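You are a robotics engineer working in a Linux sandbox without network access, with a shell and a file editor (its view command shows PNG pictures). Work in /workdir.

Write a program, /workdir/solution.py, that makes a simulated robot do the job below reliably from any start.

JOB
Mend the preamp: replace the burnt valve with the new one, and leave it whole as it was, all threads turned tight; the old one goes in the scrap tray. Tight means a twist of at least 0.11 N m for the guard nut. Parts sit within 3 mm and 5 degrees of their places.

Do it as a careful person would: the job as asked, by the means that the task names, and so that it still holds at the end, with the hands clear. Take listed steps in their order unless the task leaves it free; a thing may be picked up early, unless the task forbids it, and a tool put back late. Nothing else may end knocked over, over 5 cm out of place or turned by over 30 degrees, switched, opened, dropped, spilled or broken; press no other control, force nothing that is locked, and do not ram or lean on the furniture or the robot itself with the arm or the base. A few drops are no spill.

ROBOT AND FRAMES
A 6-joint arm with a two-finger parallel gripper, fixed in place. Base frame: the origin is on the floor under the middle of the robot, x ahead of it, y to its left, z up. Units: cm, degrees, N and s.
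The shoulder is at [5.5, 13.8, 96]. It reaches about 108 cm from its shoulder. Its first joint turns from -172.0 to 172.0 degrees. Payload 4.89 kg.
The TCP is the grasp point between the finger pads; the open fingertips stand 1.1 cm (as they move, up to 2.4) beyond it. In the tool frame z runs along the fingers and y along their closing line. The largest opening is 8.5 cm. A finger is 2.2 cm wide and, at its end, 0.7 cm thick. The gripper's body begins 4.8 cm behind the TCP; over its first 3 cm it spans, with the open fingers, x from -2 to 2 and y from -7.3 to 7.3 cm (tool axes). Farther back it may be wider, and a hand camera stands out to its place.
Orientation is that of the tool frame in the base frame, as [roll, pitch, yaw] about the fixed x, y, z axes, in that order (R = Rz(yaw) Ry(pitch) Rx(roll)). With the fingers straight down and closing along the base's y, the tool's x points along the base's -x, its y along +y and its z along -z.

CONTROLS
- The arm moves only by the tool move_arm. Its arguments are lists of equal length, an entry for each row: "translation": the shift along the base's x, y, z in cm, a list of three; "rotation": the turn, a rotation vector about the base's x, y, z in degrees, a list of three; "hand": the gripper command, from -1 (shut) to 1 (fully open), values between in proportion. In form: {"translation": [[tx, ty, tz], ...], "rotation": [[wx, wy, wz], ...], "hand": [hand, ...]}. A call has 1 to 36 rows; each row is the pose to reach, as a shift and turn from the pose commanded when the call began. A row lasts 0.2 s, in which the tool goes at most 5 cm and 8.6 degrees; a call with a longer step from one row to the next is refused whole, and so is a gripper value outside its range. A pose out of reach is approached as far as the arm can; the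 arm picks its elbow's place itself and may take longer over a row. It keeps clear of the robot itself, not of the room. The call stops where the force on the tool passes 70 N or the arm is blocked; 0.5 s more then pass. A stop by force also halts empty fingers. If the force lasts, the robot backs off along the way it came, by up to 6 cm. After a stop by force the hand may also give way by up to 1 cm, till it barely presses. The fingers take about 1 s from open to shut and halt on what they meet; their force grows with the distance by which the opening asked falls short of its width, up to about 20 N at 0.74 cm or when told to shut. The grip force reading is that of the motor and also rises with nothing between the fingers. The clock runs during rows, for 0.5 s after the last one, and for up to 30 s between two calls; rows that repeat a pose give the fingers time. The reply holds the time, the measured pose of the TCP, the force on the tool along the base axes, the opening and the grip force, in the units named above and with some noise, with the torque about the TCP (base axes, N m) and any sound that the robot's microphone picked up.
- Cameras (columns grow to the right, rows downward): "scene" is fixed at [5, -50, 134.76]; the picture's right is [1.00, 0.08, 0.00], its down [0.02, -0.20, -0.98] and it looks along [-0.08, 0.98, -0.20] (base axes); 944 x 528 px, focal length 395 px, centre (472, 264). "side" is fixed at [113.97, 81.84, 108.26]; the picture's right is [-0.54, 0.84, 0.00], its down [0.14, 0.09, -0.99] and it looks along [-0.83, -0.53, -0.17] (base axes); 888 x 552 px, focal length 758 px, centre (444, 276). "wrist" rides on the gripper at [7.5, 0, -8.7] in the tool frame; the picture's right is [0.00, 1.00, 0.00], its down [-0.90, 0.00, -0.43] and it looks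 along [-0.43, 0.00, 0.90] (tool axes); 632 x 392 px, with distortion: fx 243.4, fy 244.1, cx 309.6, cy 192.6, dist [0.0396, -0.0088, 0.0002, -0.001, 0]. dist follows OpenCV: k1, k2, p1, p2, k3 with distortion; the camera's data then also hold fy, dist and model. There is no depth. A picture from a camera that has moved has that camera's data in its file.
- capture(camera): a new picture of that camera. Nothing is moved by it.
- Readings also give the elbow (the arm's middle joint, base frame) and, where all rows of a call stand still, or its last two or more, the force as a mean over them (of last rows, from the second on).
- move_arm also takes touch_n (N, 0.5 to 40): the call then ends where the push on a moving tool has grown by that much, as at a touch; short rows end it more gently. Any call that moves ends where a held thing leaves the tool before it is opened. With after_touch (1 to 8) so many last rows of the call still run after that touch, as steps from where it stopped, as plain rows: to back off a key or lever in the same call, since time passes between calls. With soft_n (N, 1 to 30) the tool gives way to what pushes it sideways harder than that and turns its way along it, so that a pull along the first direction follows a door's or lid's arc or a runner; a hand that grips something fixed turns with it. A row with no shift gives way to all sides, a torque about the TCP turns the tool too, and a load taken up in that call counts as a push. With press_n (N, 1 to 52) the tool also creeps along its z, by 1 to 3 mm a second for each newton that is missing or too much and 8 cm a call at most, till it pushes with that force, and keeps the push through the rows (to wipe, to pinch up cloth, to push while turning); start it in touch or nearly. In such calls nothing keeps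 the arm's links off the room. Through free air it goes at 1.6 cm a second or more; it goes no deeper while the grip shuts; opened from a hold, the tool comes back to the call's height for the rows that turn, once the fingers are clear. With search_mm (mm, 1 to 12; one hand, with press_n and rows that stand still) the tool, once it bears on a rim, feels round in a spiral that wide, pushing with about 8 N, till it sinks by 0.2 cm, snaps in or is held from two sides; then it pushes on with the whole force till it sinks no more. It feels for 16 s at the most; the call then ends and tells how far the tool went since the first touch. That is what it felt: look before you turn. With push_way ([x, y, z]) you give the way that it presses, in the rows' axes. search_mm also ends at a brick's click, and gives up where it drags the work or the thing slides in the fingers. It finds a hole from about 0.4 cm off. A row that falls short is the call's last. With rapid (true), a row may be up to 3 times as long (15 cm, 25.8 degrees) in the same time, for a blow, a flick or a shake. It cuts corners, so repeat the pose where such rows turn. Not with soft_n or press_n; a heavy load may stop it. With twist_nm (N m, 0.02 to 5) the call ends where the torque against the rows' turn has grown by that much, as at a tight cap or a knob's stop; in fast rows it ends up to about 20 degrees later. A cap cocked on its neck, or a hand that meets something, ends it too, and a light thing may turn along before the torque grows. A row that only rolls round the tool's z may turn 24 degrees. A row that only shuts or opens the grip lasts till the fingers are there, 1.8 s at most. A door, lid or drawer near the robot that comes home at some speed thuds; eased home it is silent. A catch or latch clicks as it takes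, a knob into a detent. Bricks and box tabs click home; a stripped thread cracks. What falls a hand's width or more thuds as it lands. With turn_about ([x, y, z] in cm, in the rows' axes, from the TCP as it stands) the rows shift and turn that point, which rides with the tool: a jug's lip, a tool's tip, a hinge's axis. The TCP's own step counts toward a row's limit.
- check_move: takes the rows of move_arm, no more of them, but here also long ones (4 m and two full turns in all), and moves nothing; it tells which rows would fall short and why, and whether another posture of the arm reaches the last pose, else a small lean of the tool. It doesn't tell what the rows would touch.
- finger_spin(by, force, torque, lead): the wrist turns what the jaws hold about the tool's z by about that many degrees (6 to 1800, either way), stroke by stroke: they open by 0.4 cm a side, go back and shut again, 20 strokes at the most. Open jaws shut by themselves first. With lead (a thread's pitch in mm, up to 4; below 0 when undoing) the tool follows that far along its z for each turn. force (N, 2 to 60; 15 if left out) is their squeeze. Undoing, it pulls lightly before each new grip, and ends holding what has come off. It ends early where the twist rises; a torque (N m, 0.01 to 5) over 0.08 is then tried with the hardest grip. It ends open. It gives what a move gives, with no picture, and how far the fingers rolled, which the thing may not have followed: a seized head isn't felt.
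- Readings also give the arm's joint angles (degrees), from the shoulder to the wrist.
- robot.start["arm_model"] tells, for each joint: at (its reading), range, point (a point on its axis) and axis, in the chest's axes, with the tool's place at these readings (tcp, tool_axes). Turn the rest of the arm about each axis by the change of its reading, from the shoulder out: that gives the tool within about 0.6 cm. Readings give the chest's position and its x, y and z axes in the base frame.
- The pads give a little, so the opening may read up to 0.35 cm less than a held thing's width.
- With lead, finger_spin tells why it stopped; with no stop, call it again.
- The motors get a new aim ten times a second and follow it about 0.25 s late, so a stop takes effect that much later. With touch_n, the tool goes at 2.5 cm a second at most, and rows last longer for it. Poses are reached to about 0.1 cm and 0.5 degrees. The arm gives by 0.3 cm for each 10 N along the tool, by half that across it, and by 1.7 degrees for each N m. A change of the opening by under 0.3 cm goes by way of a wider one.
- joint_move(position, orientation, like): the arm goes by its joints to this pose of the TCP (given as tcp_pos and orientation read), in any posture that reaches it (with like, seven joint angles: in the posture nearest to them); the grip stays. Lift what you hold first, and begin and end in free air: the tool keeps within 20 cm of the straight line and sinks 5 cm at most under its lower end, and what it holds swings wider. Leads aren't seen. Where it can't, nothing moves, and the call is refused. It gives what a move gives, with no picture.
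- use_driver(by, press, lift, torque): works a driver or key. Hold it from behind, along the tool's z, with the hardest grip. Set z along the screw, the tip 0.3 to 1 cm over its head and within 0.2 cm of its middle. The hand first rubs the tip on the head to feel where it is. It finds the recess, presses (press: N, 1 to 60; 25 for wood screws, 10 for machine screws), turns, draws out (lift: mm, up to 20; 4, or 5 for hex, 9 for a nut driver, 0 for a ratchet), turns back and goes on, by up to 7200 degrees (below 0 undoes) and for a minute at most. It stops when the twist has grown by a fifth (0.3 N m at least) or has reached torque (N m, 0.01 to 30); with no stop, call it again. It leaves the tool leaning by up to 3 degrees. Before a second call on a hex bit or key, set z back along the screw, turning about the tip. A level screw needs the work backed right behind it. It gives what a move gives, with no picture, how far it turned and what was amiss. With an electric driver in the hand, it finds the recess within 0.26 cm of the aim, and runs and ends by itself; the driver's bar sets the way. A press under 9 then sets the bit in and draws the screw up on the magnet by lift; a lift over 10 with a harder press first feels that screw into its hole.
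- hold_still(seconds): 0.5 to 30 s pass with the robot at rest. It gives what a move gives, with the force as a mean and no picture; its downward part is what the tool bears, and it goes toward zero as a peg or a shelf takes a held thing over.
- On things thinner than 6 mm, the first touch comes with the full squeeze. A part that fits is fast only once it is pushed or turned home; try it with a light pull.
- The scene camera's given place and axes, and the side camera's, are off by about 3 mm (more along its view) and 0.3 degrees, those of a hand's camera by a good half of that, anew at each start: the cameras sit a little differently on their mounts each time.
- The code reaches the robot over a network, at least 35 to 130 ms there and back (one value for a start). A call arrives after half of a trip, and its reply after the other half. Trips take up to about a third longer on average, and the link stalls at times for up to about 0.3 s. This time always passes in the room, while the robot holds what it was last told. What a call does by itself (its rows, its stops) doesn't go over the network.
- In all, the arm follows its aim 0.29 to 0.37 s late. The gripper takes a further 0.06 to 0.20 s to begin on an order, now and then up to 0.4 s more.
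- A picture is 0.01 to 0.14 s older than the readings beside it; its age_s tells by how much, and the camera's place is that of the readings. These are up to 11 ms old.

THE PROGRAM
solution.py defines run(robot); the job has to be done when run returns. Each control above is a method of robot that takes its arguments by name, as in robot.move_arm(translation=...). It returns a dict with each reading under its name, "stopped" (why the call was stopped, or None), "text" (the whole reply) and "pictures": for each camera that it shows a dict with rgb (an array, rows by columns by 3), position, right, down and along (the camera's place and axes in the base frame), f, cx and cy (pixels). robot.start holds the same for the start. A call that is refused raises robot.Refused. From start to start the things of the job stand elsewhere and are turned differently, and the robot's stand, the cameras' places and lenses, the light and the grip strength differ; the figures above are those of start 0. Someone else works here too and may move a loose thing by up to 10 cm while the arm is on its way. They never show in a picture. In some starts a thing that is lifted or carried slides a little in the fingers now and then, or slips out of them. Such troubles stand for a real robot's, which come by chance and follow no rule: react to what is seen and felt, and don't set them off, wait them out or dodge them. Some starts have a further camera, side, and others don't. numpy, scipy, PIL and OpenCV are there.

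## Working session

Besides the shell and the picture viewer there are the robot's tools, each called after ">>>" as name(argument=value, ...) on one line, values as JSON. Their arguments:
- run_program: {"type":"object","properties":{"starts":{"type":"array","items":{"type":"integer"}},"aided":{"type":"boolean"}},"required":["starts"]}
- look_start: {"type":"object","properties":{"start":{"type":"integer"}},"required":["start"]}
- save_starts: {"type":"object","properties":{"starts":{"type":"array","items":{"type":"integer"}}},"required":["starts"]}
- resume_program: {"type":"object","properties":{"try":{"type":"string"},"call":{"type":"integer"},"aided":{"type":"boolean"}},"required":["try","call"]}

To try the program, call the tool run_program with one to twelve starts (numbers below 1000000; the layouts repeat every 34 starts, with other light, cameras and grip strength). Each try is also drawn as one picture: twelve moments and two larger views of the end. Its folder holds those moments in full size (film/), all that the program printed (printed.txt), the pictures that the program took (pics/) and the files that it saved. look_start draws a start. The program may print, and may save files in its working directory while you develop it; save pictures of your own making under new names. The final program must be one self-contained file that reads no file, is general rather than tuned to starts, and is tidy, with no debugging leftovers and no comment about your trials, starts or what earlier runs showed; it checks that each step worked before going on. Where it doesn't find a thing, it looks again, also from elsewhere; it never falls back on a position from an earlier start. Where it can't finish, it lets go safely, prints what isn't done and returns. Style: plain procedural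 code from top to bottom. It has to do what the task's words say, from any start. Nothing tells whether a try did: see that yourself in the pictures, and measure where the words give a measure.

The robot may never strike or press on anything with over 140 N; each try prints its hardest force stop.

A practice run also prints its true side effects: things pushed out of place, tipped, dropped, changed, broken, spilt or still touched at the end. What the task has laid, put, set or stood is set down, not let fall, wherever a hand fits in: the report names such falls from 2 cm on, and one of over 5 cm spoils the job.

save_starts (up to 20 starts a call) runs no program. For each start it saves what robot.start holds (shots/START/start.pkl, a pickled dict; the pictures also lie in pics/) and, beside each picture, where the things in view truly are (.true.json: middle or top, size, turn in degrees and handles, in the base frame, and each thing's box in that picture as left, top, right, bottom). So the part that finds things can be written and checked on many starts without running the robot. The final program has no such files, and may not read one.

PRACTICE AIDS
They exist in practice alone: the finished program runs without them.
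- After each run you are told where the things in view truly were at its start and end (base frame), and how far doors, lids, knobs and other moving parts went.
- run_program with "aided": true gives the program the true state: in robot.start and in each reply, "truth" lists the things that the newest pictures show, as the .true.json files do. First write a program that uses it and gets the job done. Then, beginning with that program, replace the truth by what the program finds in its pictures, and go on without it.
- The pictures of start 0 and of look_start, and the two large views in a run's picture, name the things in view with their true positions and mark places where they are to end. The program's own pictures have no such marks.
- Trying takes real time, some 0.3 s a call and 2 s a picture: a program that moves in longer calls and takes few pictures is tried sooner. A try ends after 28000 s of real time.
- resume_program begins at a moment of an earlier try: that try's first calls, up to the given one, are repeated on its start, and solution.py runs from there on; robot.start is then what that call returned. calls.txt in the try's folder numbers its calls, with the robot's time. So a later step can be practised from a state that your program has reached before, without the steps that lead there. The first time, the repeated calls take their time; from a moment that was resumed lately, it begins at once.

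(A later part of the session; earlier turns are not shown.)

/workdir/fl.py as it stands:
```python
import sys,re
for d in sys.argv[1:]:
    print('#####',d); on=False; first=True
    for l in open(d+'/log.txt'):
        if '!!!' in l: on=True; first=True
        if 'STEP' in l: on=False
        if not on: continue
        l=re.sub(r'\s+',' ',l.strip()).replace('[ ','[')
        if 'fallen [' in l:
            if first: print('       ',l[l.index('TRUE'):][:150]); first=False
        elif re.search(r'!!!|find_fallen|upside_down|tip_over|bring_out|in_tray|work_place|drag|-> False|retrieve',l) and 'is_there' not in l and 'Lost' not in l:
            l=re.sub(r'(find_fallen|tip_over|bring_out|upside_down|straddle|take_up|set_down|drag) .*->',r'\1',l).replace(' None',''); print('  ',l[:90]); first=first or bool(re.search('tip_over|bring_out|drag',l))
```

>>> run_program(starts=[142,143,144,145,146,147,148,149,150,151,152,153], aided=true)

```text
start 142: the program ran to its end; ended at 1499 s after 453 calls; force stops 0; side effects: none; picture: runs/044_start142/film.png
truly, at the start (base frame, cm): valve preamp middle [70.2, 35.0, 81.6], turned -34.0 degrees; valve shield middle [73.3, 33.4, 82.8], turned -34.0 degrees; valve guard middle [73.3, 33.4, 83.2], turned -34.0 degrees; new valve middle [77.0, 22.7, 79.2], turned -68.0 degrees; guard nut middle [70.3, 35.4, 87.1], turned -34.0 degrees; guard nut middle [76.3, 31.4, 87.1], turned -34.0 degrees; scrap top [60.8, 50.9, 76.4], turned -13.0 degrees; scrap tray middle [60.8, 50.9, 77.1], turned -13.0 degrees; valve holder middle [79.0, 23.6, 76.6], turned -68.0 degrees
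truly, at the end (base frame, cm): valve preamp middle [70.2, 35.0, 81.6], turned -34.0 degrees; valve shield middle [73.4, 33.4, 82.8], turned -34.0 degrees; valve guard middle [73.3, 33.3, 83.2], turned -34.0 degrees; new valve middle [73.3, 33.4, 82.7], turned -67.0 degrees; guard nut middle [70.3, 35.4, 87.1], turned 75.0 degrees; guard nut middle [76.3, 31.4, 87.1], turned -48.0 degrees; burnt valve middle [60.7, 50.9, 79.0], turned -34.0 degrees; scrap top [60.8, 50.9, 76.4], turned -13.0 degrees; valve holder middle [79.0, 23.6, 76.6], turned -68.0 degrees; scrap tray middle [60.8, 50.9, 77.1], turned -13.0 degrees; tool drawer middle [77.4, 32.9, 62.3], slid to 0.0 (shut 0.0, open 32.0); pliers middle [74.1, 63.6, 76.8], turned -17.0 degrees; open pedal shell middle [95.1, 59.0, 77.8], turned -69.0 degrees
truly, parts that move: tool drawer slides from 0 (shut) to 320 (open) mm: 0 at the start, 0 to 0 on the way, 0 at the end; heat knob turns from 0 (shut) to 270 (open) degrees: 0 at the start, 0 to 0 on the way, 0 at the end
Done: the new valve is in, the preamp is closed and tight, and the burnt valve is in the scrap tray.
t 1499.3 real 1614

start 143: the program ran to its end; ended at 1537 s after 437 calls; force stops 0; side effects: none; picture: runs/044_start143/film.png
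truly, at the start (base frame, cm): valve preamp middle [70.5, 39.6, 81.6], turned -49.0 degrees; valve shield middle [73.1, 37.2, 82.8], turned -49.0 degrees; valve guard middle [73.1, 37.2, 83.2], turned -49.0 degrees; new valve middle [88.0, 30.9, 79.2], turned -38.0 degrees; guard nut middle [70.8, 39.9, 87.1], turned -49.0 degrees; guard nut middle [75.5, 34.5, 87.1], turned -49.0 degrees; scrap top [83.9, 50.8, 76.4], turned -102.0 degrees
truly, at the end (base frame, cm): valve preamp middle [70.5, 39.5, 81.6], turned -50.0 degrees; valve shield middle [73.1, 37.1, 82.8], turned -48.0 degrees; valve guard middle [73.1, 37.1, 83.2], turned -50.0 degrees; new valve middle [73.1, 37.1, 82.7], turned -38.0 degrees; guard nut middle [70.7, 39.9, 87.1], turned -128.0 degrees; guard nut middle [75.4, 34.4, 87.1], turned -134.0 degrees; burnt valve middle [83.3, 50.2, 79.0], turned 11.0 degrees; scrap top [83.9, 50.8, 76.4], turned -102.0 degrees; valve holder middle [89.3, 32.7, 76.6], turned -38.0 degrees; scrap tray middle [83.9, 50.8, 77.1], turned -102.0 degrees; tool drawer middle [80.9, 36.4, 62.3], slid to 0.0 (shut 0.0, open 32.0); pliers middle [77.6, 67.1, 76.8], turned -17.0 degrees
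truly, parts that move: tool drawer slides from 0 (shut) to 320 (open) mm: 0 at the start, 0 to 0 on the way, 0 at the end; heat knob turns from 0 (shut) to 270 (open) degrees: 0 at the start, 0 to 0 on the way, 0 at the end
Done: the new valve is in, the preamp is closed and tight, and the burnt valve is in the scrap tray.
t 1537.3 real 1589

start 144: the program ran to its end; ended at 1503 s after 460 calls; force stops 0; side effects: none; picture: runs/044_start144/film.png
truly, at the start (base frame, cm): valve preamp middle [66.6, 43.6, 81.6], turned -95.0 degrees; valve shield middle [66.7, 40.1, 82.8], turned -95.0 degrees; valve guard middle [66.7, 40.1, 83.2], turned -95.0 degrees; new valve middle [83.5, 37.4, 79.2], turned -41.0 degrees; guard nut middle [67.0, 43.7, 87.1], turned -95.0 degrees; guard nut middle [66.4, 36.5, 87.1], turned -95.0 degrees; scrap top [55.8, 60.5, 76.4], turned -49.0 degrees
truly, at the end (base frame, cm): valve preamp middle [66.6, 43.6, 81.6], turned -96.0 degrees; valve shield middle [66.7, 40.0, 82.8], turned -97.0 degrees; valve guard middle [66.6, 40.1, 83.2], turned -95.0 degrees; new valve middle [66.6, 40.1, 82.7], turned -41.0 degrees; guard nut middle [67.0, 43.7, 87.1], turned -109.0 degrees; guard nut middle [66.3, 36.5, 87.1], turned 111.0 degrees; burnt valve middle [55.8, 60.4, 79.0], turned -95.0 degrees; scrap top [55.8, 60.5, 76.4], turned -49.0 degrees; valve holder middle [85.0, 39.1, 76.6], turned -41.0 degrees; scrap tray middle [55.8, 60.5, 77.1], turned -49.0 degrees; tool drawer middle [77.4, 39.9, 62.3], slid to 0.0 (shut 0.0, open 32.0); pliers middle [74.1, 70.7, 76.8], turned -17.0 degrees
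truly, parts that move: tool drawer slides from 0 (shut) to 320 (open) mm: 0 at the start, 0 to 0 on the way, 0 at the end; cleaning cupboard door turns from 0 (shut) to 100 (open) degrees: 0 at the start, 0 to 0 on the way, 0 at the end
Done: the new valve is in, the preamp is closed and tight, and the burnt valve is in the scrap tray.
t 1503.4 real 1564

start 145: the program ran to its end; ended at 1412 s after 434 calls; force stops 0; side effects: none; picture: runs/044_start145/film.png
truly, at the start (base frame, cm): valve preamp middle [59.7, 49.9, 81.6], turned -75.0 degrees; valve shield middle [61.0, 46.6, 82.8], turned -75.0 degrees; valve guard middle [61.0, 46.6, 83.2], turned -75.0 degrees; new valve middle [75.1, 44.7, 79.2], turned -64.0 degrees; guard nut middle [60.1, 50.1, 87.1], turned -75.0 degrees; guard nut middle [61.9, 43.1, 87.1], turned -75.0 degrees; scrap top [50.3, 67.6, 76.4], turned -52.0 degrees; valve holder middle [77.1, 45.6, 76.6], turned -64.0 degrees; scrap tray middle [50.3, 67.6, 77.1], turned -52.0 degrees
truly, at the end (base frame, cm): valve preamp middle [59.7, 49.9, 81.6], turned -75.0 degrees; valve shield middle [60.9, 46.7, 82.8], turned -75.0 degrees; valve guard middle [60.9, 46.5, 83.2], turned -76.0 degrees; new valve middle [61.0, 46.6, 82.7], turned -64.0 degrees; guard nut middle [60.1, 50.1, 87.1], turned 55.0 degrees; guard nut middle [61.9, 43.1, 87.1], turned -94.0 degrees; burnt valve middle [50.3, 67.6, 79.0], turned -75.0 degrees; scrap top [50.3, 67.6, 76.4], turned -52.0 degrees; valve holder middle [77.1, 45.6, 76.6], turned -64.0 degrees; scrap tray middle [50.3, 67.6, 77.1], turned -52.0 degrees; tool drawer middle [70.3, 47.0, 62.3], slid to 0.0 (shut 0.0, open 32.0); pliers middle [67.0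, 77.8, 76.8], turned -17.0 degrees
truly, parts that move: tool drawer slides from 0 (shut) to 320 (open) mm: 0 at the start, 0 to 0 on the way, 0 at the end; cleaning cupboard door turns from 0 (shut) to 100 (open) degrees: 0 at the start, 0 to 0 on the way, 0 at the end; lead drawer slides from 0 (shut) to 320 (open) mm: 0 at the start, 0 to 0 on the way, 0 at the end
Done: the new valve is in, the preamp is closed and tight, and the burnt valve is in the scrap tray.
t 1411.9 real 1552

start 146: the program ran to its end; ended at 1301 s after 486 calls; force stops 0; side effects: none; picture: runs/044_start146/film.png
truly, at the start (base frame, cm): valve preamp middle [74.5, 55.6, 81.6], turned -36.0 degrees; valve shield middle [77.5, 53.8, 82.8], turned -36.0 degrees; valve guard middle [77.5, 53.8, 83.2], turned -36.0 degrees; new valve middle [87.7, 47.2, 79.2], turned -45.0 degrees; guard nut middle [74.6, 56.0, 87.1], turned -36.0 degrees; guard nut middle [80.4, 51.7, 87.1], turned -36.0 degrees; scrap top [62.1, 66.0, 76.4], turned -36.0 degrees
truly, at the end (base frame, cm): valve preamp middle [74.4, 53.7, 81.6], turned -48.0 degrees; valve shield middle [77.1, 51.4, 82.8], turned -52.0 degrees; valve guard middle [87.6, 29.8, 80.6], turned 35.0 degrees; new valve middle [77.0, 51.3, 82.7], turned -116.0 degrees; guard nut middle [66.0, 47.3, 76.6], turned 105.0 degrees; guard nut middle [74.6, 40.3, 76.6], turned -79.0 degrees; burnt valve middle [62.0, 66.1, 79.0], turned -37.0 degrees; scrap top [62.1, 66.0, 76.4], turned -36.0 degrees; valve holder middle [89.2, 48.7, 76.6], turned -45.0 degrees
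truly, parts that move: tool drawer slides from 0 (shut) to 320 (open) mm: 0 at the start, 0 to 0 on the way, 0 at the end; cleaning cupboard door turns from 0 (shut) to 100 (open) degrees: 0 at the start, 0 to 0 on the way, 0 at the end
Stopped: there is no bare place for the guard. Not done: put on the guard; put on the inner nut; put on the outer nut.
t 1300.7 real 1428

start 147: the program ran to its end; ended at 1531 s after 469 calls; force stops 0; side effects: none; picture: runs/044_start147/film.png
truly, at the start (base frame, cm): valve preamp middle [80.4, 43.5, 81.6], turned -44.0 degrees; valve shield middle [83.2, 41.3, 82.8], turned -44.0 degrees; valve guard middle [83.2, 41.3, 83.2], turned -44.0 degrees; new valve middle [65.5, 27.5, 79.2], turned -54.0 degrees; guard nut middle [80.7, 43.8, 87.1], turned -44.0 degrees; guard nut middle [85.8, 38.8, 87.1], turned -44.0 degrees; scrap top [57.8, 39.3, 76.4], turned -13.0 degrees; scrap tray middle [57.8, 39.3, 77.1], turned -13.0 degrees; valve holder middle [67.3, 28.8, 76.6], turned -54.0 degrees
truly, at the end (base frame, cm): valve preamp middle [80.4, 43.5, 81.6], turned -44.0 degrees; valve shield middle [83.3, 41.3, 82.8], turned -44.0 degrees; valve guard middle [83.2, 41.3, 83.2], turned -44.0 degrees; new valve middle [83.2, 41.3, 82.7], turned -54.0 degrees; guard nut middle [80.7, 43.8, 87.1], turned -68.0 degrees; guard nut middle [85.8, 38.8, 87.1], turned -69.0 degrees; burnt valve middle [57.8, 39.3, 79.0], turned -44.0 degrees; scrap top [57.8, 39.3, 76.4], turned -13.0 degrees; valve holder middle [67.3, 28.8, 76.6], turned -54.0 degrees; open pedal shell middle [95.1, 59.1, 77.8], turned -69.0 degrees; scrap tray middle [57.8, 39.3, 77.1], turned -13.0 degrees; pedal circuit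 board middle [107.1, 50.6, 77.0], turned -41.0 degrees; pliers middle [74.1, 63.6, 76.8], turned -17.0 degrees; tool drawer middle [77.4, 32.9, 62.3], slid to 0.0 (shut 0.0, open 32.0); heat knob middle [113.5, 61.9, 82.2], turned to 0.0 degrees (shut 0.0, open 270.0); solder reel middle [105.3, 66.5, 77.4], turned -25.0 degrees
truly, parts that move: tool drawer slides from 0 (shut) to 320 (open) mm: 0 at the start, 0 to 0 on the way, 0 at the end; heat knob turns from 0 (shut) to 270 (open) degrees: 0 at the start, 0 to 0 on the way, 0 at the end; soldering station switch turns from -12 (shut) to 12 (open) degrees: -12 at the start, -12 to -12 on the way, -12 at the end
Done: the new valve is in, the preamp is closed and tight, and the burnt valve is in the scrap tray.
t 1530.9 real 1599

start 148: the program ran to its end; ended at 1582 s after 566 calls; force stops 0; side effects: none; picture: runs/044_start148/film.png
truly, at the start (base frame, cm): valve preamp middle [51.2, 49.9, 81.6], turned -50.0 degrees; valve shield middle [53.8, 47.4, 82.8], turned -50.0 degrees; valve guard middle [53.8, 47.4, 83.2], turned -50.0 degrees; new valve middle [68.7, 37.7, 79.2], turned -32.0 degrees; guard nut middle [51.5, 50.2, 87.1], turned -50.0 degrees; guard nut middle [56.1, 44.6, 87.1], turned -50.0 degrees; scrap top [63.5, 55.8, 76.4], turned -54.0 degrees
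truly, at the end (base frame, cm): valve preamp middle [51.2, 49.8, 81.6], turned -51.0 degrees; valve shield middle [53.7, 47.3, 82.8], turned -51.0 degrees; valve guard middle [53.8, 47.3, 83.2], turned -50.0 degrees; new valve middle [53.8, 47.4, 82.7], turned -33.0 degrees; guard nut middle [51.5, 50.2, 87.1], turned -69.0 degrees; guard nut middle [56.0, 44.6, 87.1], turned -56.0 degrees; burnt valve middle [63.2, 55.9, 79.0], turned -50.0 degrees; scrap top [63.5, 55.8, 76.4], turned -54.0 degrees; scrap tray middle [63.5, 55.8, 77.1], turned -54.0 degrees; valve holder middle [69.9, 39.5, 76.6], turned -32.0 degrees; pliers middle [63.5, 74.2, 76.8], turned -17.0 degrees; tool drawer middle [66.8, 43.5, 62.3], slid to 0.0 (shut 0.0, open 32.0)
truly, parts that move: tool drawer slides from 0 (shut) to 320 (open) mm: 0 at the start, 0 to 0 on the way, 0 at the end; heat knob turns from 0 (shut) to 270 (open) degrees: 0 at the start, 0 to 0 on the way, 0 at the end; cleaning cupboard door turns from 0 (shut) to 100 (open) degrees: 0 at the start, 0 to 0 on the way, 0 at the end
Done: the new valve is in, the preamp is closed and tight, and the burnt valve is in the scrap tray.
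t 1582.2 real 1650

start 149: the program ran to its end; ended at 1313 s after 401 calls; force stops 0; side effects: none; picture: runs/044_start149/film.png
truly, at the start (base frame, cm): valve preamp middle [76.0, 41.0, 81.6], turned 1.0 degrees; valve shield middle [79.5, 41.5, 82.8], turned 1.0 degrees; valve guard middle [79.5, 41.5, 83.2], turned 1.0 degrees; new valve middle [85.5, 32.1, 79.2], turned -65.0 degrees; guard nut middle [75.9, 41.4, 87.1], turned 1.0 degrees; guard nut middle [83.1, 41.5, 87.1], turned 1.0 degrees; scrap top [62.0, 51.8, 76.4], turned -55.0 degrees
truly, at the end (base frame, cm): valve preamp middle [76.0, 41.0, 81.6], turned 1.0 degrees; valve shield middle [79.4, 41.4, 82.8], turned 17.0 degrees; valve guard middle [85.0, 30.0, 79.0], turned 31.0 degrees; new valve middle [79.5, 41.4, 82.7], turned -65.0 degrees; guard nut middle [63.0, 65.3, 76.6], turned 155.0 degrees; guard nut middle [77.4, 28.9, 76.6], turned 154.0 degrees; burnt valve middle [61.8, 51.7, 79.0], turned 1.0 degrees; scrap top [62.0, 51.8, 76.4], turned -55.0 degrees
truly, parts that move: tool drawer slides from 0 (shut) to 320 (open) mm: 0 at the start, 0 to 0 on the way, 0 at the end; cleaning cupboard door turns from 0 (shut) to 100 (open) degrees: 0 at the start, 0 to 0 on the way, 0 at the end
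Stopped: the guard was not found after it fell. Not done: put on the guard; put on the inner nut; put on the outer nut.
t 1313.3 real 1451

start 150: the program ran to its end; ended at 1511 s after 475 calls; force stops 0; side effects: none; picture: runs/044_start150/film.png
truly, at the start (base frame, cm): valve preamp middle [59.6, 41.0, 81.6], turned -45.0 degrees; valve shield middle [62.3, 38.8, 82.8], turned -45.0 degrees; valve guard middle [62.3, 38.8, 83.2], turned -45.0 degrees; new valve middle [70.3, 43.6, 79.2], turned -20.0 degrees; guard nut middle [59.8, 41.3, 87.1], turned -45.0 degrees; guard nut middle [64.9, 36.2, 87.1], turned -45.0 degrees; scrap top [52.2, 63.1, 76.4], turned -67.0 degrees
truly, at the end (base frame, cm): valve preamp middle [59.6, 41.0, 81.6], turned -45.0 degrees; valve shield middle [62.4, 38.8, 82.8], turned -45.0 degrees; valve guard middle [62.3, 38.8, 83.2], turned -45.0 degrees; new valve middle [62.3, 38.8, 82.7], turned -19.0 degrees; guard nut middle [59.8, 41.3, 87.1], turned 149.0 degrees; guard nut middle [64.9, 36.2, 87.1], turned -74.0 degrees; burnt valve middle [52.1, 63.1, 79.0], turned -45.0 degrees; scrap top [52.2, 63.1, 76.4], turned -67.0 degrees; valve holder middle [71.0, 45.7, 76.6], turned -20.0 degrees; scrap tray middle [52.2, 63.1, 77.1], turned -67.0 degrees; tool drawer middle [70.3, 39.9, 62.3], slid to 0.0 (shut 0.0, open 32.0); pliers middle [67.0, 70.7, 76.8], turned -17.0 degrees
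truly, parts that move: tool drawer slides from 0 (shut) to 320 (open) mm: 0 at the start, 0 to 0 on the way, 0 at the end; heat knob turns from 0 (shut) to 270 (open) degrees: 0 at the start, 0 to 0 on the way, 0 at the end
Done: the new valve is in, the preamp is closed and tight, and the burnt valve is in the scrap tray.
t 1510.8 real 1610

start 151: the program ran to its end; ended at 1543 s after 432 calls; force stops 0; side effects: none; picture: runs/044_start151/film.png
truly, at the start (base frame, cm): valve preamp middle [76.8, 44.8, 81.6], turned -24.0 degrees; valve shield middle [80.2, 43.8, 82.8], turned -24.0 degrees; valve guard middle [80.2, 43.8, 83.2], turned -24.0 degrees; new valve middle [87.6, 33.9, 79.2], turned -41.0 degrees; guard nut middle [76.9, 45.2, 87.1], turned -24.0 degrees; guard nut middle [83.5, 42.3, 87.1], turned -24.0 degrees; scrap top [60.4, 42.9, 76.4], turned -48.0 degrees; scrap tray middle [60.4, 42.9, 77.1], turned -48.0 degrees
truly, at the end (base frame, cm): valve preamp middle [76.8, 44.8, 81.6], turned -24.0 degrees; valve shield middle [80.2, 43.8, 82.8], turned -24.0 degrees; valve guard middle [80.2, 43.8, 83.2], turned -24.0 degrees; new valve middle [80.2, 43.8, 82.7], turned -40.0 degrees; guard nut middle [76.9, 45.2, 87.1], turned -37.0 degrees; guard nut middle [83.5, 42.3, 87.1], turned -53.0 degrees; burnt valve middle [60.3, 43.0, 79.0], turned -24.0 degrees; scrap top [60.4, 42.9, 76.4], turned -48.0 degrees; valve holder middle [89.0, 35.6, 76.6], turned -41.0 degrees; scrap tray middle [60.4, 42.9, 77.1], turned -48.0 degrees; pliers middle [77.6, 67.2, 76.8], turned -17.0 degrees; open pedal shell middle [98.6, 62.6, 77.8], turned -69.0 degrees; tool drawer middle [80.9, 36.4, 62.3], slid to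 0.0 (shut 0.0, open 32.0); pedal circuit board middle [110.6, 54.1, 77.0], turned -41.0 degrees
truly, parts that move: tool drawer slides from 0 (shut) to 320 (open) mm: 0 at the start, 0 to 0 on the way, 0 at the end; heat knob turns from 0 (shut) to 270 (open) degrees: 0 at the start, 0 to 0 on the way, 0 at the end; cleaning cupboard door turns from 0 (shut) to 100 (open) degrees: 0 at the start, 0 to 0 on the way, 0 at the end
Done: the new valve is in, the preamp is closed and tight, and the burnt valve is in the scrap tray.
t 1543.3 real 1614

start 152: the program ran to its end; ended at 1517 s after 437 calls; force stops 0; side effects: none; picture: runs/044_start152/film.png
truly, at the start (base frame, cm): valve preamp middle [66.7, 29.5, 81.6], turned -46.0 degrees; valve shield middle [69.5, 27.2, 82.8], turned -46.0 degrees; valve guard middle [69.5, 27.2, 83.2], turned -46.0 degrees; new valve middle [65.7, 44.9, 79.2], turned -45.0 degrees; guard nut middle [67.0, 29.8, 87.1], turned -46.0 degrees; guard nut middle [72.0, 24.7, 87.1], turned -46.0 degrees; scrap top [57.8, 55.9, 76.4], turned 151.0 degrees
truly, at the end (base frame, cm): valve preamp middle [66.7, 29.4, 81.6], turned -46.0 degrees; valve shield middle [69.5, 27.2, 82.8], turned -43.0 degrees; valve guard middle [69.5, 27.2, 83.2], turned -45.0 degrees; new valve middle [69.5, 27.2, 82.7], turned -45.0 degrees; guard nut middle [67.0, 29.8, 87.1], turned -75.0 degrees; guard nut middle [72.0, 24.6, 87.1], turned -108.0 degrees; burnt valve middle [57.8, 55.8, 79.0], turned -46.0 degrees; scrap top [57.8, 55.9, 76.4], turned 151.0 degrees; valve holder middle [67.2, 46.4, 76.6], turned -45.0 degrees; scrap tray middle [57.8, 55.9, 77.1], turned 151.0 degrees
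truly, parts that move: tool drawer slides from 0 (shut) to 320 (open) mm: 0 at the start, 0 to 0 on the way, 0 at the end; heat knob turns from 0 (shut) to 270 (open) degrees: 0 at the start, 0 to 0 on the way, 0 at the end; lead drawer slides from 0 (shut) to 320 (open) mm: 0 at the start, 0 to 0 on the way, 0 at the end
Done: the new valve is in, the preamp is closed and tight, and the burnt valve is in the scrap tray.
t 1516.8 real 1605

start 153: the program ran to its end; ended at 1409 s after 452 calls; force stops 0; side effects: none; picture: runs/044_start153/film.png
truly, at the start (base frame, cm): valve preamp middle [72.0, 38.8, 81.6], turned -37.0 degrees; valve shield middle [75.0, 37.0, 82.8], turned -37.0 degrees; valve guard middle [75.0, 37.0, 83.2], turned -37.0 degrees; new valve middle [80.9, 22.1, 79.2], turned -54.0 degrees; guard nut middle [72.2, 39.2, 87.1], turned -37.0 degrees; guard nut middle [77.9, 34.8, 87.1], turned -37.0 degrees; scrap top [56.6, 54.7, 76.4], turned -26.0 degrees
truly, at the end (base frame, cm): valve preamp middle [72.0, 38.8, 81.6], turned -37.0 degrees; valve shield middle [75.0, 37.0, 82.8], turned -37.0 degrees; valve guard middle [75.0, 37.0, 83.2], turned -37.0 degrees; new valve middle [75.0, 36.9, 82.7], turned -54.0 degrees; guard nut middle [72.2, 39.1, 87.1], turned -31.0 degrees; guard nut middle [77.9, 34.8, 87.1], turned -41.0 degrees; burnt valve middle [56.6, 54.5, 79.0], turned -37.0 degrees; scrap top [56.6, 54.7, 76.4], turned -26.0 degrees; valve holder middle [82.6, 23.3, 76.6], turned -55.0 degrees; pliers middle [74.1, 63.6, 76.8], turned -17.0 degrees; scrap tray middle [56.6, 54.7, 77.1], turned -26.0 degrees; open pedal shell middle [95.1, 59.0, 77.8], turned -69.0 degrees; tool drawer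 middle [77.4, 32.9, 62.3], slid to 0.0 (shut 0.0, open 32.0); pedal circuit board middle [107.1, 50.6, 77.0], turned -41.0 degrees
truly, parts that move: tool drawer slides from 0 (shut) to 320 (open) mm: 0 at the start, 0 to 0 on the way, 0 at the end; heat knob turns from 0 (shut) to 270 (open) degrees: 0 at the start, 0 to 0 on the way, 0 at the end; cleaning cupboard door turns from 0 (shut) to 100 (open) degrees: 0 at the start, 0 to 0 on the way, 0 at the end
Done: the new valve is in, the preamp is closed and tight, and the burnt valve is in the scrap tray.
t 1408.9 real 1582
```

```bash
cd /workdir; python3 sm.py runs/044_start* | cut -c1-700; python3 fl.py runs/044_start146 runs/044_start149 | cut -c1-200
```

```text
044_start142  | survey | -outer | -inner | -guard | -shield | -burnt | +new .57 s-0.03 .48 .04S .04 | +shield s+0.00 .01 .01 | +guard 1.83 s+0.73 -.01 -.01 | +inner [970.4 Lost inner nut] .77 s-0.03 .51 .51 | +outer .81 s+0.01 .44 .44 END 1499.3
044_start143  | survey | -outer | -inner | -guard | -shield | -burnt | +new .61 s+0.01 .45 .58 .00S .00 | +shield s+0.00 .77 .08 .08 | +guard 1.11 s+0.01 -.03 -.03 | +inner .81 s+0.01 .62 .49 | +outer .80 s+0.00 .76 .79 .47 .48 END 1537.3
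044_start144  | survey | -outer | -inner | -guard | -shield | -burnt | +new .60 s+0.00 .02S .02 | +shield s+0.00 .81 .10 .01 | +guard 1.17 s+0.07 .23 -.04 | +inner .78 s-0.02 .70 .80 .49 .49 | +outer !still_there@1280.0 .82 s+0.02 .46 .46 END 1503.4
044_start145  | survey | -outer | -inner | -guard | -shield | -burnt | +new .60 s+0.00 .13 .03S | +shield s+0.00 .11 .11 | +guard 1.11 s+0.01 .26 .00 | +inner .79 s-0.01 .51 .51 | +outer .79 s-0.01 .49 .49 END 1411.9
044_start146  | survey | -outer | -inner | -guard | -shield | -burnt | +new .59 s-0.01 .60 .60 .52 .63 .57 .62 .61 .59 .59 .18 -.00S | +shield s+0.00 .78 .01 .00 | +guard MOVED valve preamp [74.5 55.5 81.6] [75.2 56.  81.6] inhand [0.01 0.01 3.8 ] foot [-0.03 -0.    5.85] tilt 0 !still_there@1083.2 !feel_in@1107.3 MOVED valve preamp [75.2 56.  81.6] [74.9 54.9 81.6] inhand [ 0.02 -0.    3.82] foot [-0.03 -0.    5.85] tilt 0 ?preamp@1125.2 !feel_in@1161.1 !set_down@1171.3 MOVED valve preamp [74.9 54.9 81.6] [74.4 53.7 81.6] inhand [ 1.94 -0.03  2.96] foot [-0.03 -0.    5.85] tilt 55 [1198.3 GiveUp there is no bare place for the guard] !set_down@1213.2 [1239.6 GiveUp there is no bare place for
044_start147  | survey | -outer | -inner | -guard | -shield | -burnt | +new .58 s-0.02 .01S .01 | +shield s+0.00 -.01 -.01 | +guard !take_up@900.9 ?guard@902.6 1.12 s+0.02 .01 .01 | +inner .79 s-0.01 .48 .48 | +outer .78 s-0.02 .49 .49 END 1530.9
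044_start148  | survey | -outer | -inner | -guard | -shield | -burnt | +new .61 s+0.01 .10 .02S | +shield s+0.00 .80 -.01 -.01 | +guard 1.12 s+0.02 .01 .01 | +inner .80 s+0.00 .77 .80 .80 .82 .64 .49 | +outer .79 s-0.01 .75 .82 .73 .79 .80 .76 .77 .79 .79 .48 .48 END 1582.2
044_start149  | survey | -outer | -inner | -guard | -shield | -burnt | +new .59 s-0.01 .09 -.01S | +shield s+0.00 -.02 -.02 | +guard [891.6 Lost guard] MOVED valve holder [87.5 33.  76.6] [88.6 31.  76.6] MOVED valve holder [88.6 31.  76.6] [89.4 29.5 76.6] MOVED valve holder [89.4 29.5 76.6] [89.9 28.3 76.6] [1091.5 Lost guard] MOVED valve holder [89.9 28.3 76.6] [90.4 26.9 76.6] [1139.4 GiveUp there is no room to stand the guard up] [1218.0 GiveUp the guard was not found after it fell] [1305.4 GiveUp the guard was not found after it fell] END 1313.3
044_start150  | survey | -outer | -inner | -guard | -shield | -burnt | +new .58 s-0.02 .54 .02S .02 | +shield s+0.00 .06 .06 | +guard 1.12 s+0.02 -.04 -.04 | +inner .81 s+0.01 .45 .45 | +outer .80 s+0.00 .70 .72 .79 .76 .46 .46 END 1510.8
044_start151  | survey | -outer | -inner | -guard | -shield | -burnt | +new .59 s-0.01 .12 .02S | +shield s+0.00 .09 .09 | +guard 1.06 s-0.04 .07 .04 | +inner .79 s-0.01 .51 .51 | +outer !take_up@1294.6 ?outer@1296.5 .81 s+0.01 .50 .50 END 1543.3
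044_start152  | survey | -outer | -inner | -guard | -shield | -burnt | +new .60 s+0.00 .02S .02 | +shield s+0.00 .65 -.00 -.00 | +guard 1.13 s+0.03 -.00 -.01 | +inner .82 s+0.02 .73 .80 .48 .48 | +outer .77 s-0.03 .50 .50 END 1516.8
044_start153  | survey | -outer | -inner | -guard | -shield | -burnt | +new .58 s-0.02 .53 .00S .00 | +shield s+0.00 -.04 -.03 | +guard 1.12 s+0.02 .29 .03 | +inner .80 s+0.00 .48 .48 | +outer .78 s-0.02 .48 .48 END 1408.9
##### runs/044_start146
   1198.3 !!! GiveUp there is no bare place for the guard
   1213.2 set_down False
   1239.6 !!! GiveUp there is no bare place for the guard
   1254.3 set_down False
   1280.7 !!! GiveUp there is no bare place for the guard
##### runs/044_start149
        TRUE [([83.9, 33.7, 80.0], 25.0, 44)]
   1025.5 upside_down False
   1025.5 find_fallen [82.83 35.98 75.99 25.27]
   1036.3 work_place guard [82.83 35.98 75.99 25.27] -> [90.96 18.36 75.99 -116.68]
   1057.3 drag
   1057.3 bring_out
        TRUE [([84.4, 31.0, 78.4], 31.0, 90)]
   1065.8 find_fallen [84.41 30.87 75.99 31.04]
        TRUE [([85.0, 30.0, 79.0], 31.0, 101)]
   1104.0 find_fallen [84.7 29.94 75.99 27.51]
   1139.4 !!! GiveUp there is no room to stand the guard up
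        TRUE []
   1218.0 !!! GiveUp the guard was not found after it fell
        TRUE []
   1305.4 !!! GiveUp the guard was not found after it fell
```

```bash
cd /workdir && awk '$1>1030 && $1<1200' runs/044_start146/log.txt | cut -c1-230 | grep -v "share"; echo =====; awk '$1>860 && $1<1145' runs/044_start149/log.txt | cut -c1-260 | grep -v "share"
```

```text
 1030.6       * TOUCH  [77.53, 53.81, 85.53] [179.8, -0.2, 143.1] F [0.1, 0.1, 0.2] w 2.87  foot [-0.02  0.08  0.  ]
 1030.6 feel_in -36.83 -> True
 1035.1       pic 048_preamp 
 1035.1         measure shield [ 0.03 -0.    0.    0.  ] 0.94
 1035.1 seen_on_seat shield -> True
 1036.2 === STEP put_on:guard call 353 real 1069
 1039.7       pic 049_preamp 
 1048.9       pic 050_preamp 
 1048.9         refine preamp [-0.04 -0.08  0.   -0.42] 0.82
 1048.9     is_there [pic pic] preamp [ 77.54  53.74  75.97 -37.24] 0.82 -> True
 1048.9   inspect preamp -> [ 77.54  53.74  75.97 -37.24]
 1048.9 locate preamp -> [ 77.59  53.82  75.97 -36.83]
 1057.0       pic 051_guard 
 1057.0         refine guard [ 0.01 -0.01  0.   -0.02] 0.7
 1057.0     is_there [pic] guard [ 85.09  34.37  75.97 -37.31] 0.70 -> True
 1057.0   inspect guard -> [ 85.09  34.37  75.97 -37.31]
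 1057.0 locate guard [-37.29 142.71] -> [ 85.09  34.37  75.97 -37.31]
 1059.3       pic 052_guard 
 1059.3         measure guard [-0.02 -0.02  0.   -0.  ] 0.77
 1059.3 still_there guard -> True
 1074.1 straddle guard [85.09 34.37 75.97] -37.31 0.00 -> True
 1076.0 take_up guard [85.09 34.37 75.97] 0.00 -> True
 1077.6 choose_grip guard -> [0.00 -36.83]
 1083.2       pic 053_preamp  MOVED valve preamp [74.5 55.5 81.6] [75.2 56.  81.6] inhand [0.01 0.01 3.8 ] foot [-0.03 -0.    5.85] tilt 0
 1083.2         measure preamp [0.51 0.89 0.   5.72] 0.57
 1083.2 still_there preamp -> False
 1087.4       pic 054_preamp  inhand [-0.03 -0.02  3.77] foot [-0.03 -0.    5.85] tilt 1
 1096.8       pic 055_preamp  inhand [ 0.02 -0.04  3.8 ] foot [-0.03 -0.    5.85] tilt 1
 1096.8         refine preamp [0.87 0.69 0.   5.58] 0.77
 1096.8     is_there [pic pic] preamp [ 78.45  54.5   75.97 -31.25] 0.77 -> True
 1096.8   inspect preamp -> [ 78.45  54.5   75.97 -31.25]
 1096.8 locate preamp -> [ 78.45  54.5   75.97 -31.25]
 1096.8 choose_grip guard -> [0.00 -31.25]
 1106.4       * TOUCH  [77.72, 53.94, 92.79] [-179.9, 0.3, 149.0] F [0.4, 0.8, 0.1] w 4.79  
 1107.3 feel_in -31.25 -> False
 1110.1 choose_grip guard -> [0.00 -31.25]
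 1115.6       pic 056_preamp  MOVED valve preamp [75.2 56.  81.6] [74.9 54.9 81.6] inhand [ 0.02 -0.    3.82] foot [-0.03 -0.    5.85] tilt 0
 1125.2       pic 057_preamp  inhand [ 0.05 -0.02  3.77] foot [-0.03 -0.    5.85] tilt 0
 1125.2         refine preamp [-0.06 -0.89  0.   -3.78] 0.12
 1125.2     is_there [pic pic] preamp [ 78.39  53.61  75.97 -35.03] 0.12 -> False
 1125.2   inspect preamp -> None
 1129.3       pic 058_preamp  inhand [ 0.04 -0.02  3.8 ] foot [-0.03 -0.    5.85] tilt 0
 1141.3       pic 059_preamp  inhand [ 0.03 -0.05  4.08] foot [-0.03 -0.    5.85] tilt 0
 1150.7       pic 060_preamp  inhand [0.04 0.   4.13] foot [-0.03 -0.    5.85] tilt 0
 1150.7         refine preamp [ 0.01  0.01  0.   -0.12] 0.85
 1150.7     is_there [pic pic] preamp [ 77.94  52.98  75.97 320.72] 0.85 -> True
 1150.7   inspect preamp -> [ 77.94  52.98  75.97 320.72]
 1150.7 locate preamp -> [ 77.94  52.98  75.97 320.72]
 1150.7 choose_grip guard -> [0.00 320.72]
 1160.2       * TOUCH  [77.99, 53.12, 93.23] [179.3, -0.2, 140.7] F [0.3, 2.0, 0.3] w 4.79  
 1161.1 feel_in 320.72 -> False
 1162.8 choose_grip guard -> [0.00 -39.30]
 1169.3       * TOUCH  [85.07, 34.32, 84.64] [-179.9, 0.0, 140.5] F [0.6, 0.1, -1.1] w 4.79  
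 1171.3 set_down [85.08 34.37 75.97] -39.30 1.10 None -> False
 1175.9       pic 061_None  MOVED valve preamp [74.9 54.9 81.6] [74.4 53.7 81.6] inhand [ 1.94 -0.03  2.96] foot [-0.03 -0.    5.85] tilt 55
 1179.7       pic 062_None  inhand [1.98 0.05 2.93] foot [-0.03 -0.    5.85] tilt 55
 1184.7       pic 063_None  inhand [1.91 0.04 3.06] foot [-0.03 -0.    5.85] tilt 52
 1188.5       pic 064_None  inhand [ 1.97 -0.03  3.02] foot [-0.03 -0.    5.85] tilt 52
 1192.1       pic 065_None  inhand [1.87 0.01 3.02] foot [-0.03 -0.    5.85] tilt 52
 1198.3       pic 066_None  inhand [1.9  0.01 3.09] foot [-0.03 -0.    5.85] tilt 52
 1198.3 !!! GiveUp there is no bare place for the guard
=====
  861.8       pic 050_preamp 
  861.8         refine preamp [-0.02 -0.02  0.   -0.11] 0.71
  861.8     is_there [pic pic] preamp [79.44 41.34 75.99  0.9 ] 0.71 -> True
  861.8   inspect preamp -> [79.44 41.34 75.99  0.9 ]
  861.8 locate preamp -> [79.46 41.36 75.99  1.01]
  865.7       pic 051_guard 
  865.7         refine guard [-0.    0.02  0.   -0.18] 0.74
  865.7     is_there [pic] guard [90.46 20.33 75.99  0.96] 0.74 -> True
  865.7   inspect guard -> [90.46 20.33 75.99  0.96]
  865.7 locate guard [  1.14 181.14] -> [90.46 20.33 75.99  0.96]
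  867.9       pic 052_guard 
  867.9         measure guard [0.01 0.   0.   0.01] 0.84
  867.9 still_there guard -> True
  881.1 straddle guard [90.46 20.33 75.99] 0.96 0.00 -> True
  883.1 take_up guard [90.46 20.33 75.99] 0.00 -> True
  884.9 choose_grip guard -> [0.00 1.01]
  889.5       * stopped in row 20: the held thing left the tool; the commanded pose is now the measured on  [82.8, 35.08, 94.38] [-180.0, 0.0, -179.3] F [-0.5, 1.4, -0.3] w 0.0  
  891.6 !!! Lost guard
  894.4       pic 053_preamp  MOVED valve holder [87.5 33.  76.6] [88.6 31.  76.6]
  894.4         fallen ['0.93 lying guard [84.4 33.8 76.  32.6]', '0.69 inverted guard [82.7 36.1 76.  25.1]', '0.04 inverted guard [ 83.   39.3  79.9 112.1]'] TRUE [([83.9, 33.7, 80.0], 25.0, 44)]
  906.0       pic 054_preamp 
  906.0         fallen ['0.61 inverted guard [ 79.1  65.7  76.  161.4]', '0.03 inverted guard [73.9 39.  79.9  0.2]'] TRUE [([83.9, 33.7, 80.0], 25.0, 44)]
  918.3       pic 055_preamp 
  918.3         fallen ['1.06 upended guard [84.4 35.  76.  30.6]', '0.70 inverted guard [82.8 36.2 76.  25. ]', '0.35 lying guard [83.8 34.7 76.  30.7]'] TRUE [([83.9, 33.7, 80.0], 25.0, 44)]
  926.2       pic 056_preamp 
  926.2         fallen [] TRUE [([83.9, 33.7, 80.0], 25.0, 44)]
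  926.2     confirmed pic guard [84.42 35.04 75.99 30.63] -> []
  932.8       pic 057_preamp 
  932.8         fallen [] TRUE [([83.9, 33.7, 80.0], 25.0, 44)]
  932.8     confirmed pic guard [84.39 33.83 75.99 32.65] -> []
  942.4       pic 058_preamp 
  942.4         fallen [] TRUE [([83.9, 33.7, 80.0], 25.0, 44)]
  942.4     confirmed pic guard [82.82 36.18 75.99 24.96] -> []
  949.1       pic 059_preamp 
  949.1         fallen ['0.38 inverted guard [82.9 36.1 76.  23.4]'] TRUE [([83.9, 33.7, 80.0], 25.0, 44)]
  949.1         refine guard [-0.    0.1   0.    1.95] 0.29
  949.1       is_there [pic] guard [82.92 36.17 75.99 25.3 ] 0.29 -> False
  949.1     confirmed pic guard [82.71 36.13 75.99 25.1 ] -> []
  960.1       pic 060_preamp 
  960.1         fallen ['0.95 lying guard [84.9 34.3 76.  39.5]', '0.61 inverted guard [82.1 35.3 76.  25.5]'] TRUE [([83.9, 33.7, 80.0], 25.0, 44)]
  968.2       pic 061_preamp 
  968.2         fallen [] TRUE [([83.9, 33.7, 80.0], 25.0, 44)]
  968.2     confirmed pic guard [84.88 34.31 75.99 39.51] -> []
  979.5       pic 062_preamp 
  979.5         fallen [] TRUE [([83.9, 33.7, 80.0], 25.0, 44)]
  979.5     confirmed pic guard [82.14 35.32 75.99 25.49] -> []
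  986.2       pic 063_preamp 
  986.2         fallen [] TRUE []
  986.2     confirmed pic guard [ 79.07  65.65  75.99 161.41] -> []
  994.0       pic 064_preamp 
  994.0         fallen ['0.29 inverted guard [74.3 36.8 79.9 65.1]', '0.21 lying guard [85.3 35.5 76.  49. ]'] TRUE [([83.9, 33.7, 80.0], 25.0, 44)]
 1002.9       pic 065_preamp 
 1002.9         fallen [] TRUE [([83.9, 33.7, 80.0], 25.0, 44)]
 1002.9     confirmed pic guard [74.28 36.77 79.89 65.14] -> []
 1007.5       pic 066_preamp 
 1007.5         fallen ['0.73 inverted guard [82.8 36.  76.  25.3]', '0.50 upended guard [83.8 35.9 76.  31.5]'] TRUE [([83.9, 33.7, 80.0], 25.0, 44)]
 1007.5         refine guard [ 0.    0.    0.   -0.01] 0.55
 1007.5       is_there [pic] guard [82.83 35.98 75.99 25.27] 0.55 -> True
 1007.5         refine guard [ 0. -0.  0.  0.] 0.46
 1007.5       is_there [pic] guard [83.82 35.94 75.99 31.48] 0.46 -> True
 1007.5     confirmed pic guard [ 83.04  39.3   79.89 112.15] -> [[inverted guard [82.83 35.98 75.99 25.27]] [upended guard [83.82 35.94 75.99 31.48]]]
 1023.7       * TOUCH  [82.83, 35.97, 84.49] [179.9, 0.1, -154.8] F [0.3, -0.7, -0.4] w 0.01  
 1025.5     upside_down guard [82.83 35.98 75.99 25.27] -> False
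 1025.5   find_fallen guard [82.81 35.07 94.39  0.7 ] -> [82.83 35.98 75.99 25.27]
 1032.3       pic 067_None  MOVED valve holder [88.6 31.  76.6] [89.4 29.5 76.6]
 1036.3       pic 068_None 
 1036.3   work_place guard [82.83 35.98 75.99 25.27] -> [  90.96   18.36   75.99 -116.68]
 1051.8       * TOUCH  [82.81, 35.96, 83.17] [-179.9, 0.2, 91.1] F [-0.6, -0.2, 0.6] w 0.02  
 1057.3     drag guard [82.83 35.98 75.99 25.27] -> None
 1057.3   bring_out guard [82.83 35.98 75.99 25.27] [  90.96   18.36   75.99 -116.68] -> None
 1059.3       pic 069_preamp  MOVED valve holder [89.4 29.5 76.6] [89.9 28.3 76.6]
 1059.3         fallen ['1.40 lying guard [84.4 30.9 76.  31. ]', '1.32 upended guard [ 82.6  31.5  76.  120.9]'] TRUE [([84.4, 31.0, 78.4], 31.0, 90)]
 1065.8       pic 070_preamp 
 1065.8         fallen ['1.51 lying guard [84.4 30.9 76.  31.1]', '1.10 upended guard [84.2 30.6 76.  30.8]'] TRUE [([84.4, 31.0, 78.4], 31.0, 90)]
 1065.8         refine guard [ 0.   -0.    0.   -0.01] 0.98
 1065.8       is_there [pic] guard [84.41 30.87 75.99 31.04] 0.98 -> True
 1065.8         refine guard [0.   0.   0.   0.01] 0.65
 1065.8       is_there [pic] guard [84.25 30.62 75.99 30.76] 0.65 -> True
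 1065.8     confirmed pic guard [84.39 30.87 75.99 30.95] -> [[lying guard [84.41 30.87 75.99 31.04]] [upended guard [84.25 30.62 75.99 30.76]]]
 1065.8   find_fallen guard [82.83 35.98 75.99 25.27] -> [84.41 30.87 75.99 31.04]
 1083.5     straddle guard [84.41 30.87 75.99] 31.04 0.00 -> True
 1085.4     take_up guard [84.41 30.87 75.99 31.04] 0.00 -> True
 1089.2       * stopped in row 7: the held thing left the tool; the commanded pose is now the measured one  [85.25, 29.56, 84.18] [-179.4, 0.1, -163.8] F [-1.3, 0.1, 1.9] w 0.0  
 1091.5 !!! Lost guard
 1097.1       pic 071_preamp  MOVED valve holder [89.9 28.3 76.6] [90.4 26.9 76.6]
 1097.1         fallen ['1.08 inverted guard [85.6 28.9 76.  30.1]', '1.02 lying guard [85.  29.6 76.  30. ]', '0.93 upended guard [ 83.6  28.8  76.  119.4]', '0.56 inverted guard [82.  32.2 76.  92.5]'] TRUE [([85.0, 30.0, 79.0], 31.0, 101)]
 1104.0       pic 072_preamp 
 1104.0         fallen ['0.90 lying guard [84.8 29.8 76.  30. ]', '0.88 inverted guard [85.5 29.4 76.  30.2]', '0.81 upended guard [84.8 29.3 76.  30. ]'] TRUE [([85.0, 30.0, 79.0], 31.0, 101)]
 1104.0         refine guard [-0.07  0.13  0.   -2.53] 0.46
 1104.0       is_there [pic] guard [84.7  29.94 75.99 27.51] 0.46 -> True
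 1104.0         refine guard [-0.13  0.27  0.    0.19] 0.36
 1104.0       is_there [pic] guard [85.35 29.68 75.99 30.35] 0.36 -> False
 1104.0         refine guard [0.63 0.36 0.   0.21] 0.32
 1104.0       is_there [pic] guard [85.43 29.71 75.99 30.24] 0.32 -> False
 1104.0     confirmed pic guard [85.64 28.93 75.99 30.14] -> [[lying guard [84.7  29.94 75.99 27.51]]]
 1104.0   find_fallen guard [85.23 29.61 84.23 16.2 ] -> [84.7  29.94 75.99 27.51]
 1115.9       pic 073_None 
 1120.0       pic 074_None 
 1125.2       pic 075_None 
 1129.2       pic 076_None 
 1133.0       pic 077_None 
 1139.4       pic 078_None 
 1139.4 !!! GiveUp there is no room to stand the guard up
 1141.4       pic 079_preamp 
 1141.4         fallen [] TRUE []
```

```bash
cd /workdir && cat > t47.py <<'E'
import glob,re,collections,numpy as np
half={'guard':3.3,'shield':2.9,'nut':.6,'valve':2.6}
n=0
for f in sorted(glob.glob('runs/0[234]*/log.txt')):
    L=open(f).read().split('\n'); step=''; o=[]; 
    for l in L:
        if 'STEP' in l: step=l.split('STEP')[1].split(' call')[0].strip(); seen=0
        if 'follow_slide' in l:
            a,b=re.findall(r'\[(.*?)\]',l); d=float(b.split()[2])-float(a.split()[2])
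            if abs(d)>.2: o.append(f'{step} slide {d:.2f}')
        m=re.search(r'inhand \[(.*?)\] foot \[(.*?)\] tilt (\d+)',l)
        if m and not seen:
            k=step.split()[-1].split(':')[-1]
            if k in half:
                d=float(m.group(1).split()[2])+half[k]-float(m.group(2).split()[2])
                if d>.4: o.append(f'{step} seen {d:.2f} t{m.group(3)}'); seen=1
        if 'left the tool' in l: o.append(f'{step} OUT')
    if o: print(f[5:-8],o)
E
python3 t47.py | cut -c1-200
```

```text
026_start1 ['refit:guard seen 0.61 t0']
026_start13 ['screw_on:inner nut seen 0.43 t1']
028_start1 ['put_on:new valve slide 0.24', 'put_on:inner nut slide -0.23']
029_start11 ['put_on:new valve slide 0.22']
029_start12 ['take_off:guard OUT']
029_start7 ['put_on:new valve slide 0.28']
029_start8 ['put_on:new valve slide 1.67', 'put_on:new valve slide -0.75', 'put_on:new valve slide 0.20']
029_start9 ['put_on:new valve slide 2.34']
030_start16 ['put_on:shield OUT']
030_start17 ['take_off:outer nut OUT', 'take_off:guard OUT']
030_start36 ['put_on:inner nut slide -0.22']
030_start43 ['put_on:inner nut slide -0.34']
030_start49 ['put_on:guard slide 0.29']
033_start1 ['take_off:shield OUT']
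033_start3 ['take_off:guard OUT', 'take_off:guard OUT']
034_start3 ['put_on:new valve slide 0.28']
034_start4 ['put_on:shield slide -0.20']
035_start12 ['put_on:outer nut OUT']
035_start13 ['put_on:inner nut slide -0.22']
036_start71 ['put_on:inner nut slide -0.24']
036_start72 ['take_off:inner nut OUT', 'put_on:outer nut seen 0.80 t1', 'put_on:outer nut slide 0.82']
036_start74 ['put_on:new valve slide 0.25']
036_start75 ['take_off:outer nut OUT', 'put_on:new valve slide 0.25', 'put_on:outer nut seen 0.73 t1', 'put_on:outer nut slide 0.77']
041_start112 ['put_on:guard OUT']
041_start115 ['put_on:guard OUT']
041_start120 ['take_off:guard OUT', 'put_on:guard slide 0.41', 'put_on:outer nut OUT', 'put_on:outer nut OUT', 'put_on:outer nut OUT']
042_start103 ['take_off:shield OUT', 'put_on:guard OUT']
043_start108 ['take_off:inner nut OUT']
043_start120 ['put_on:shield slide -0.24', 'put_on:outer nut OUT', 'put_on:outer nut OUT', 'put_on:outer nut OUT', 'put_on:outer nut OUT', 'put_on:outer nut OUT', 'put_on:outer nut OUT', 'put_on:outer
043_start139 ['put_on:outer nut OUT', 'put_on:outer nut OUT', 'put_on:outer nut OUT']
044_start142 ['put_on:guard seen 0.76 t0', 'put_on:guard slide 0.73', 'put_on:inner nut OUT']
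044_start146 ['put_on:guard seen 1.25 t0']
044_start149 ['put_on:guard OUT', 'put_on:guard OUT']
```

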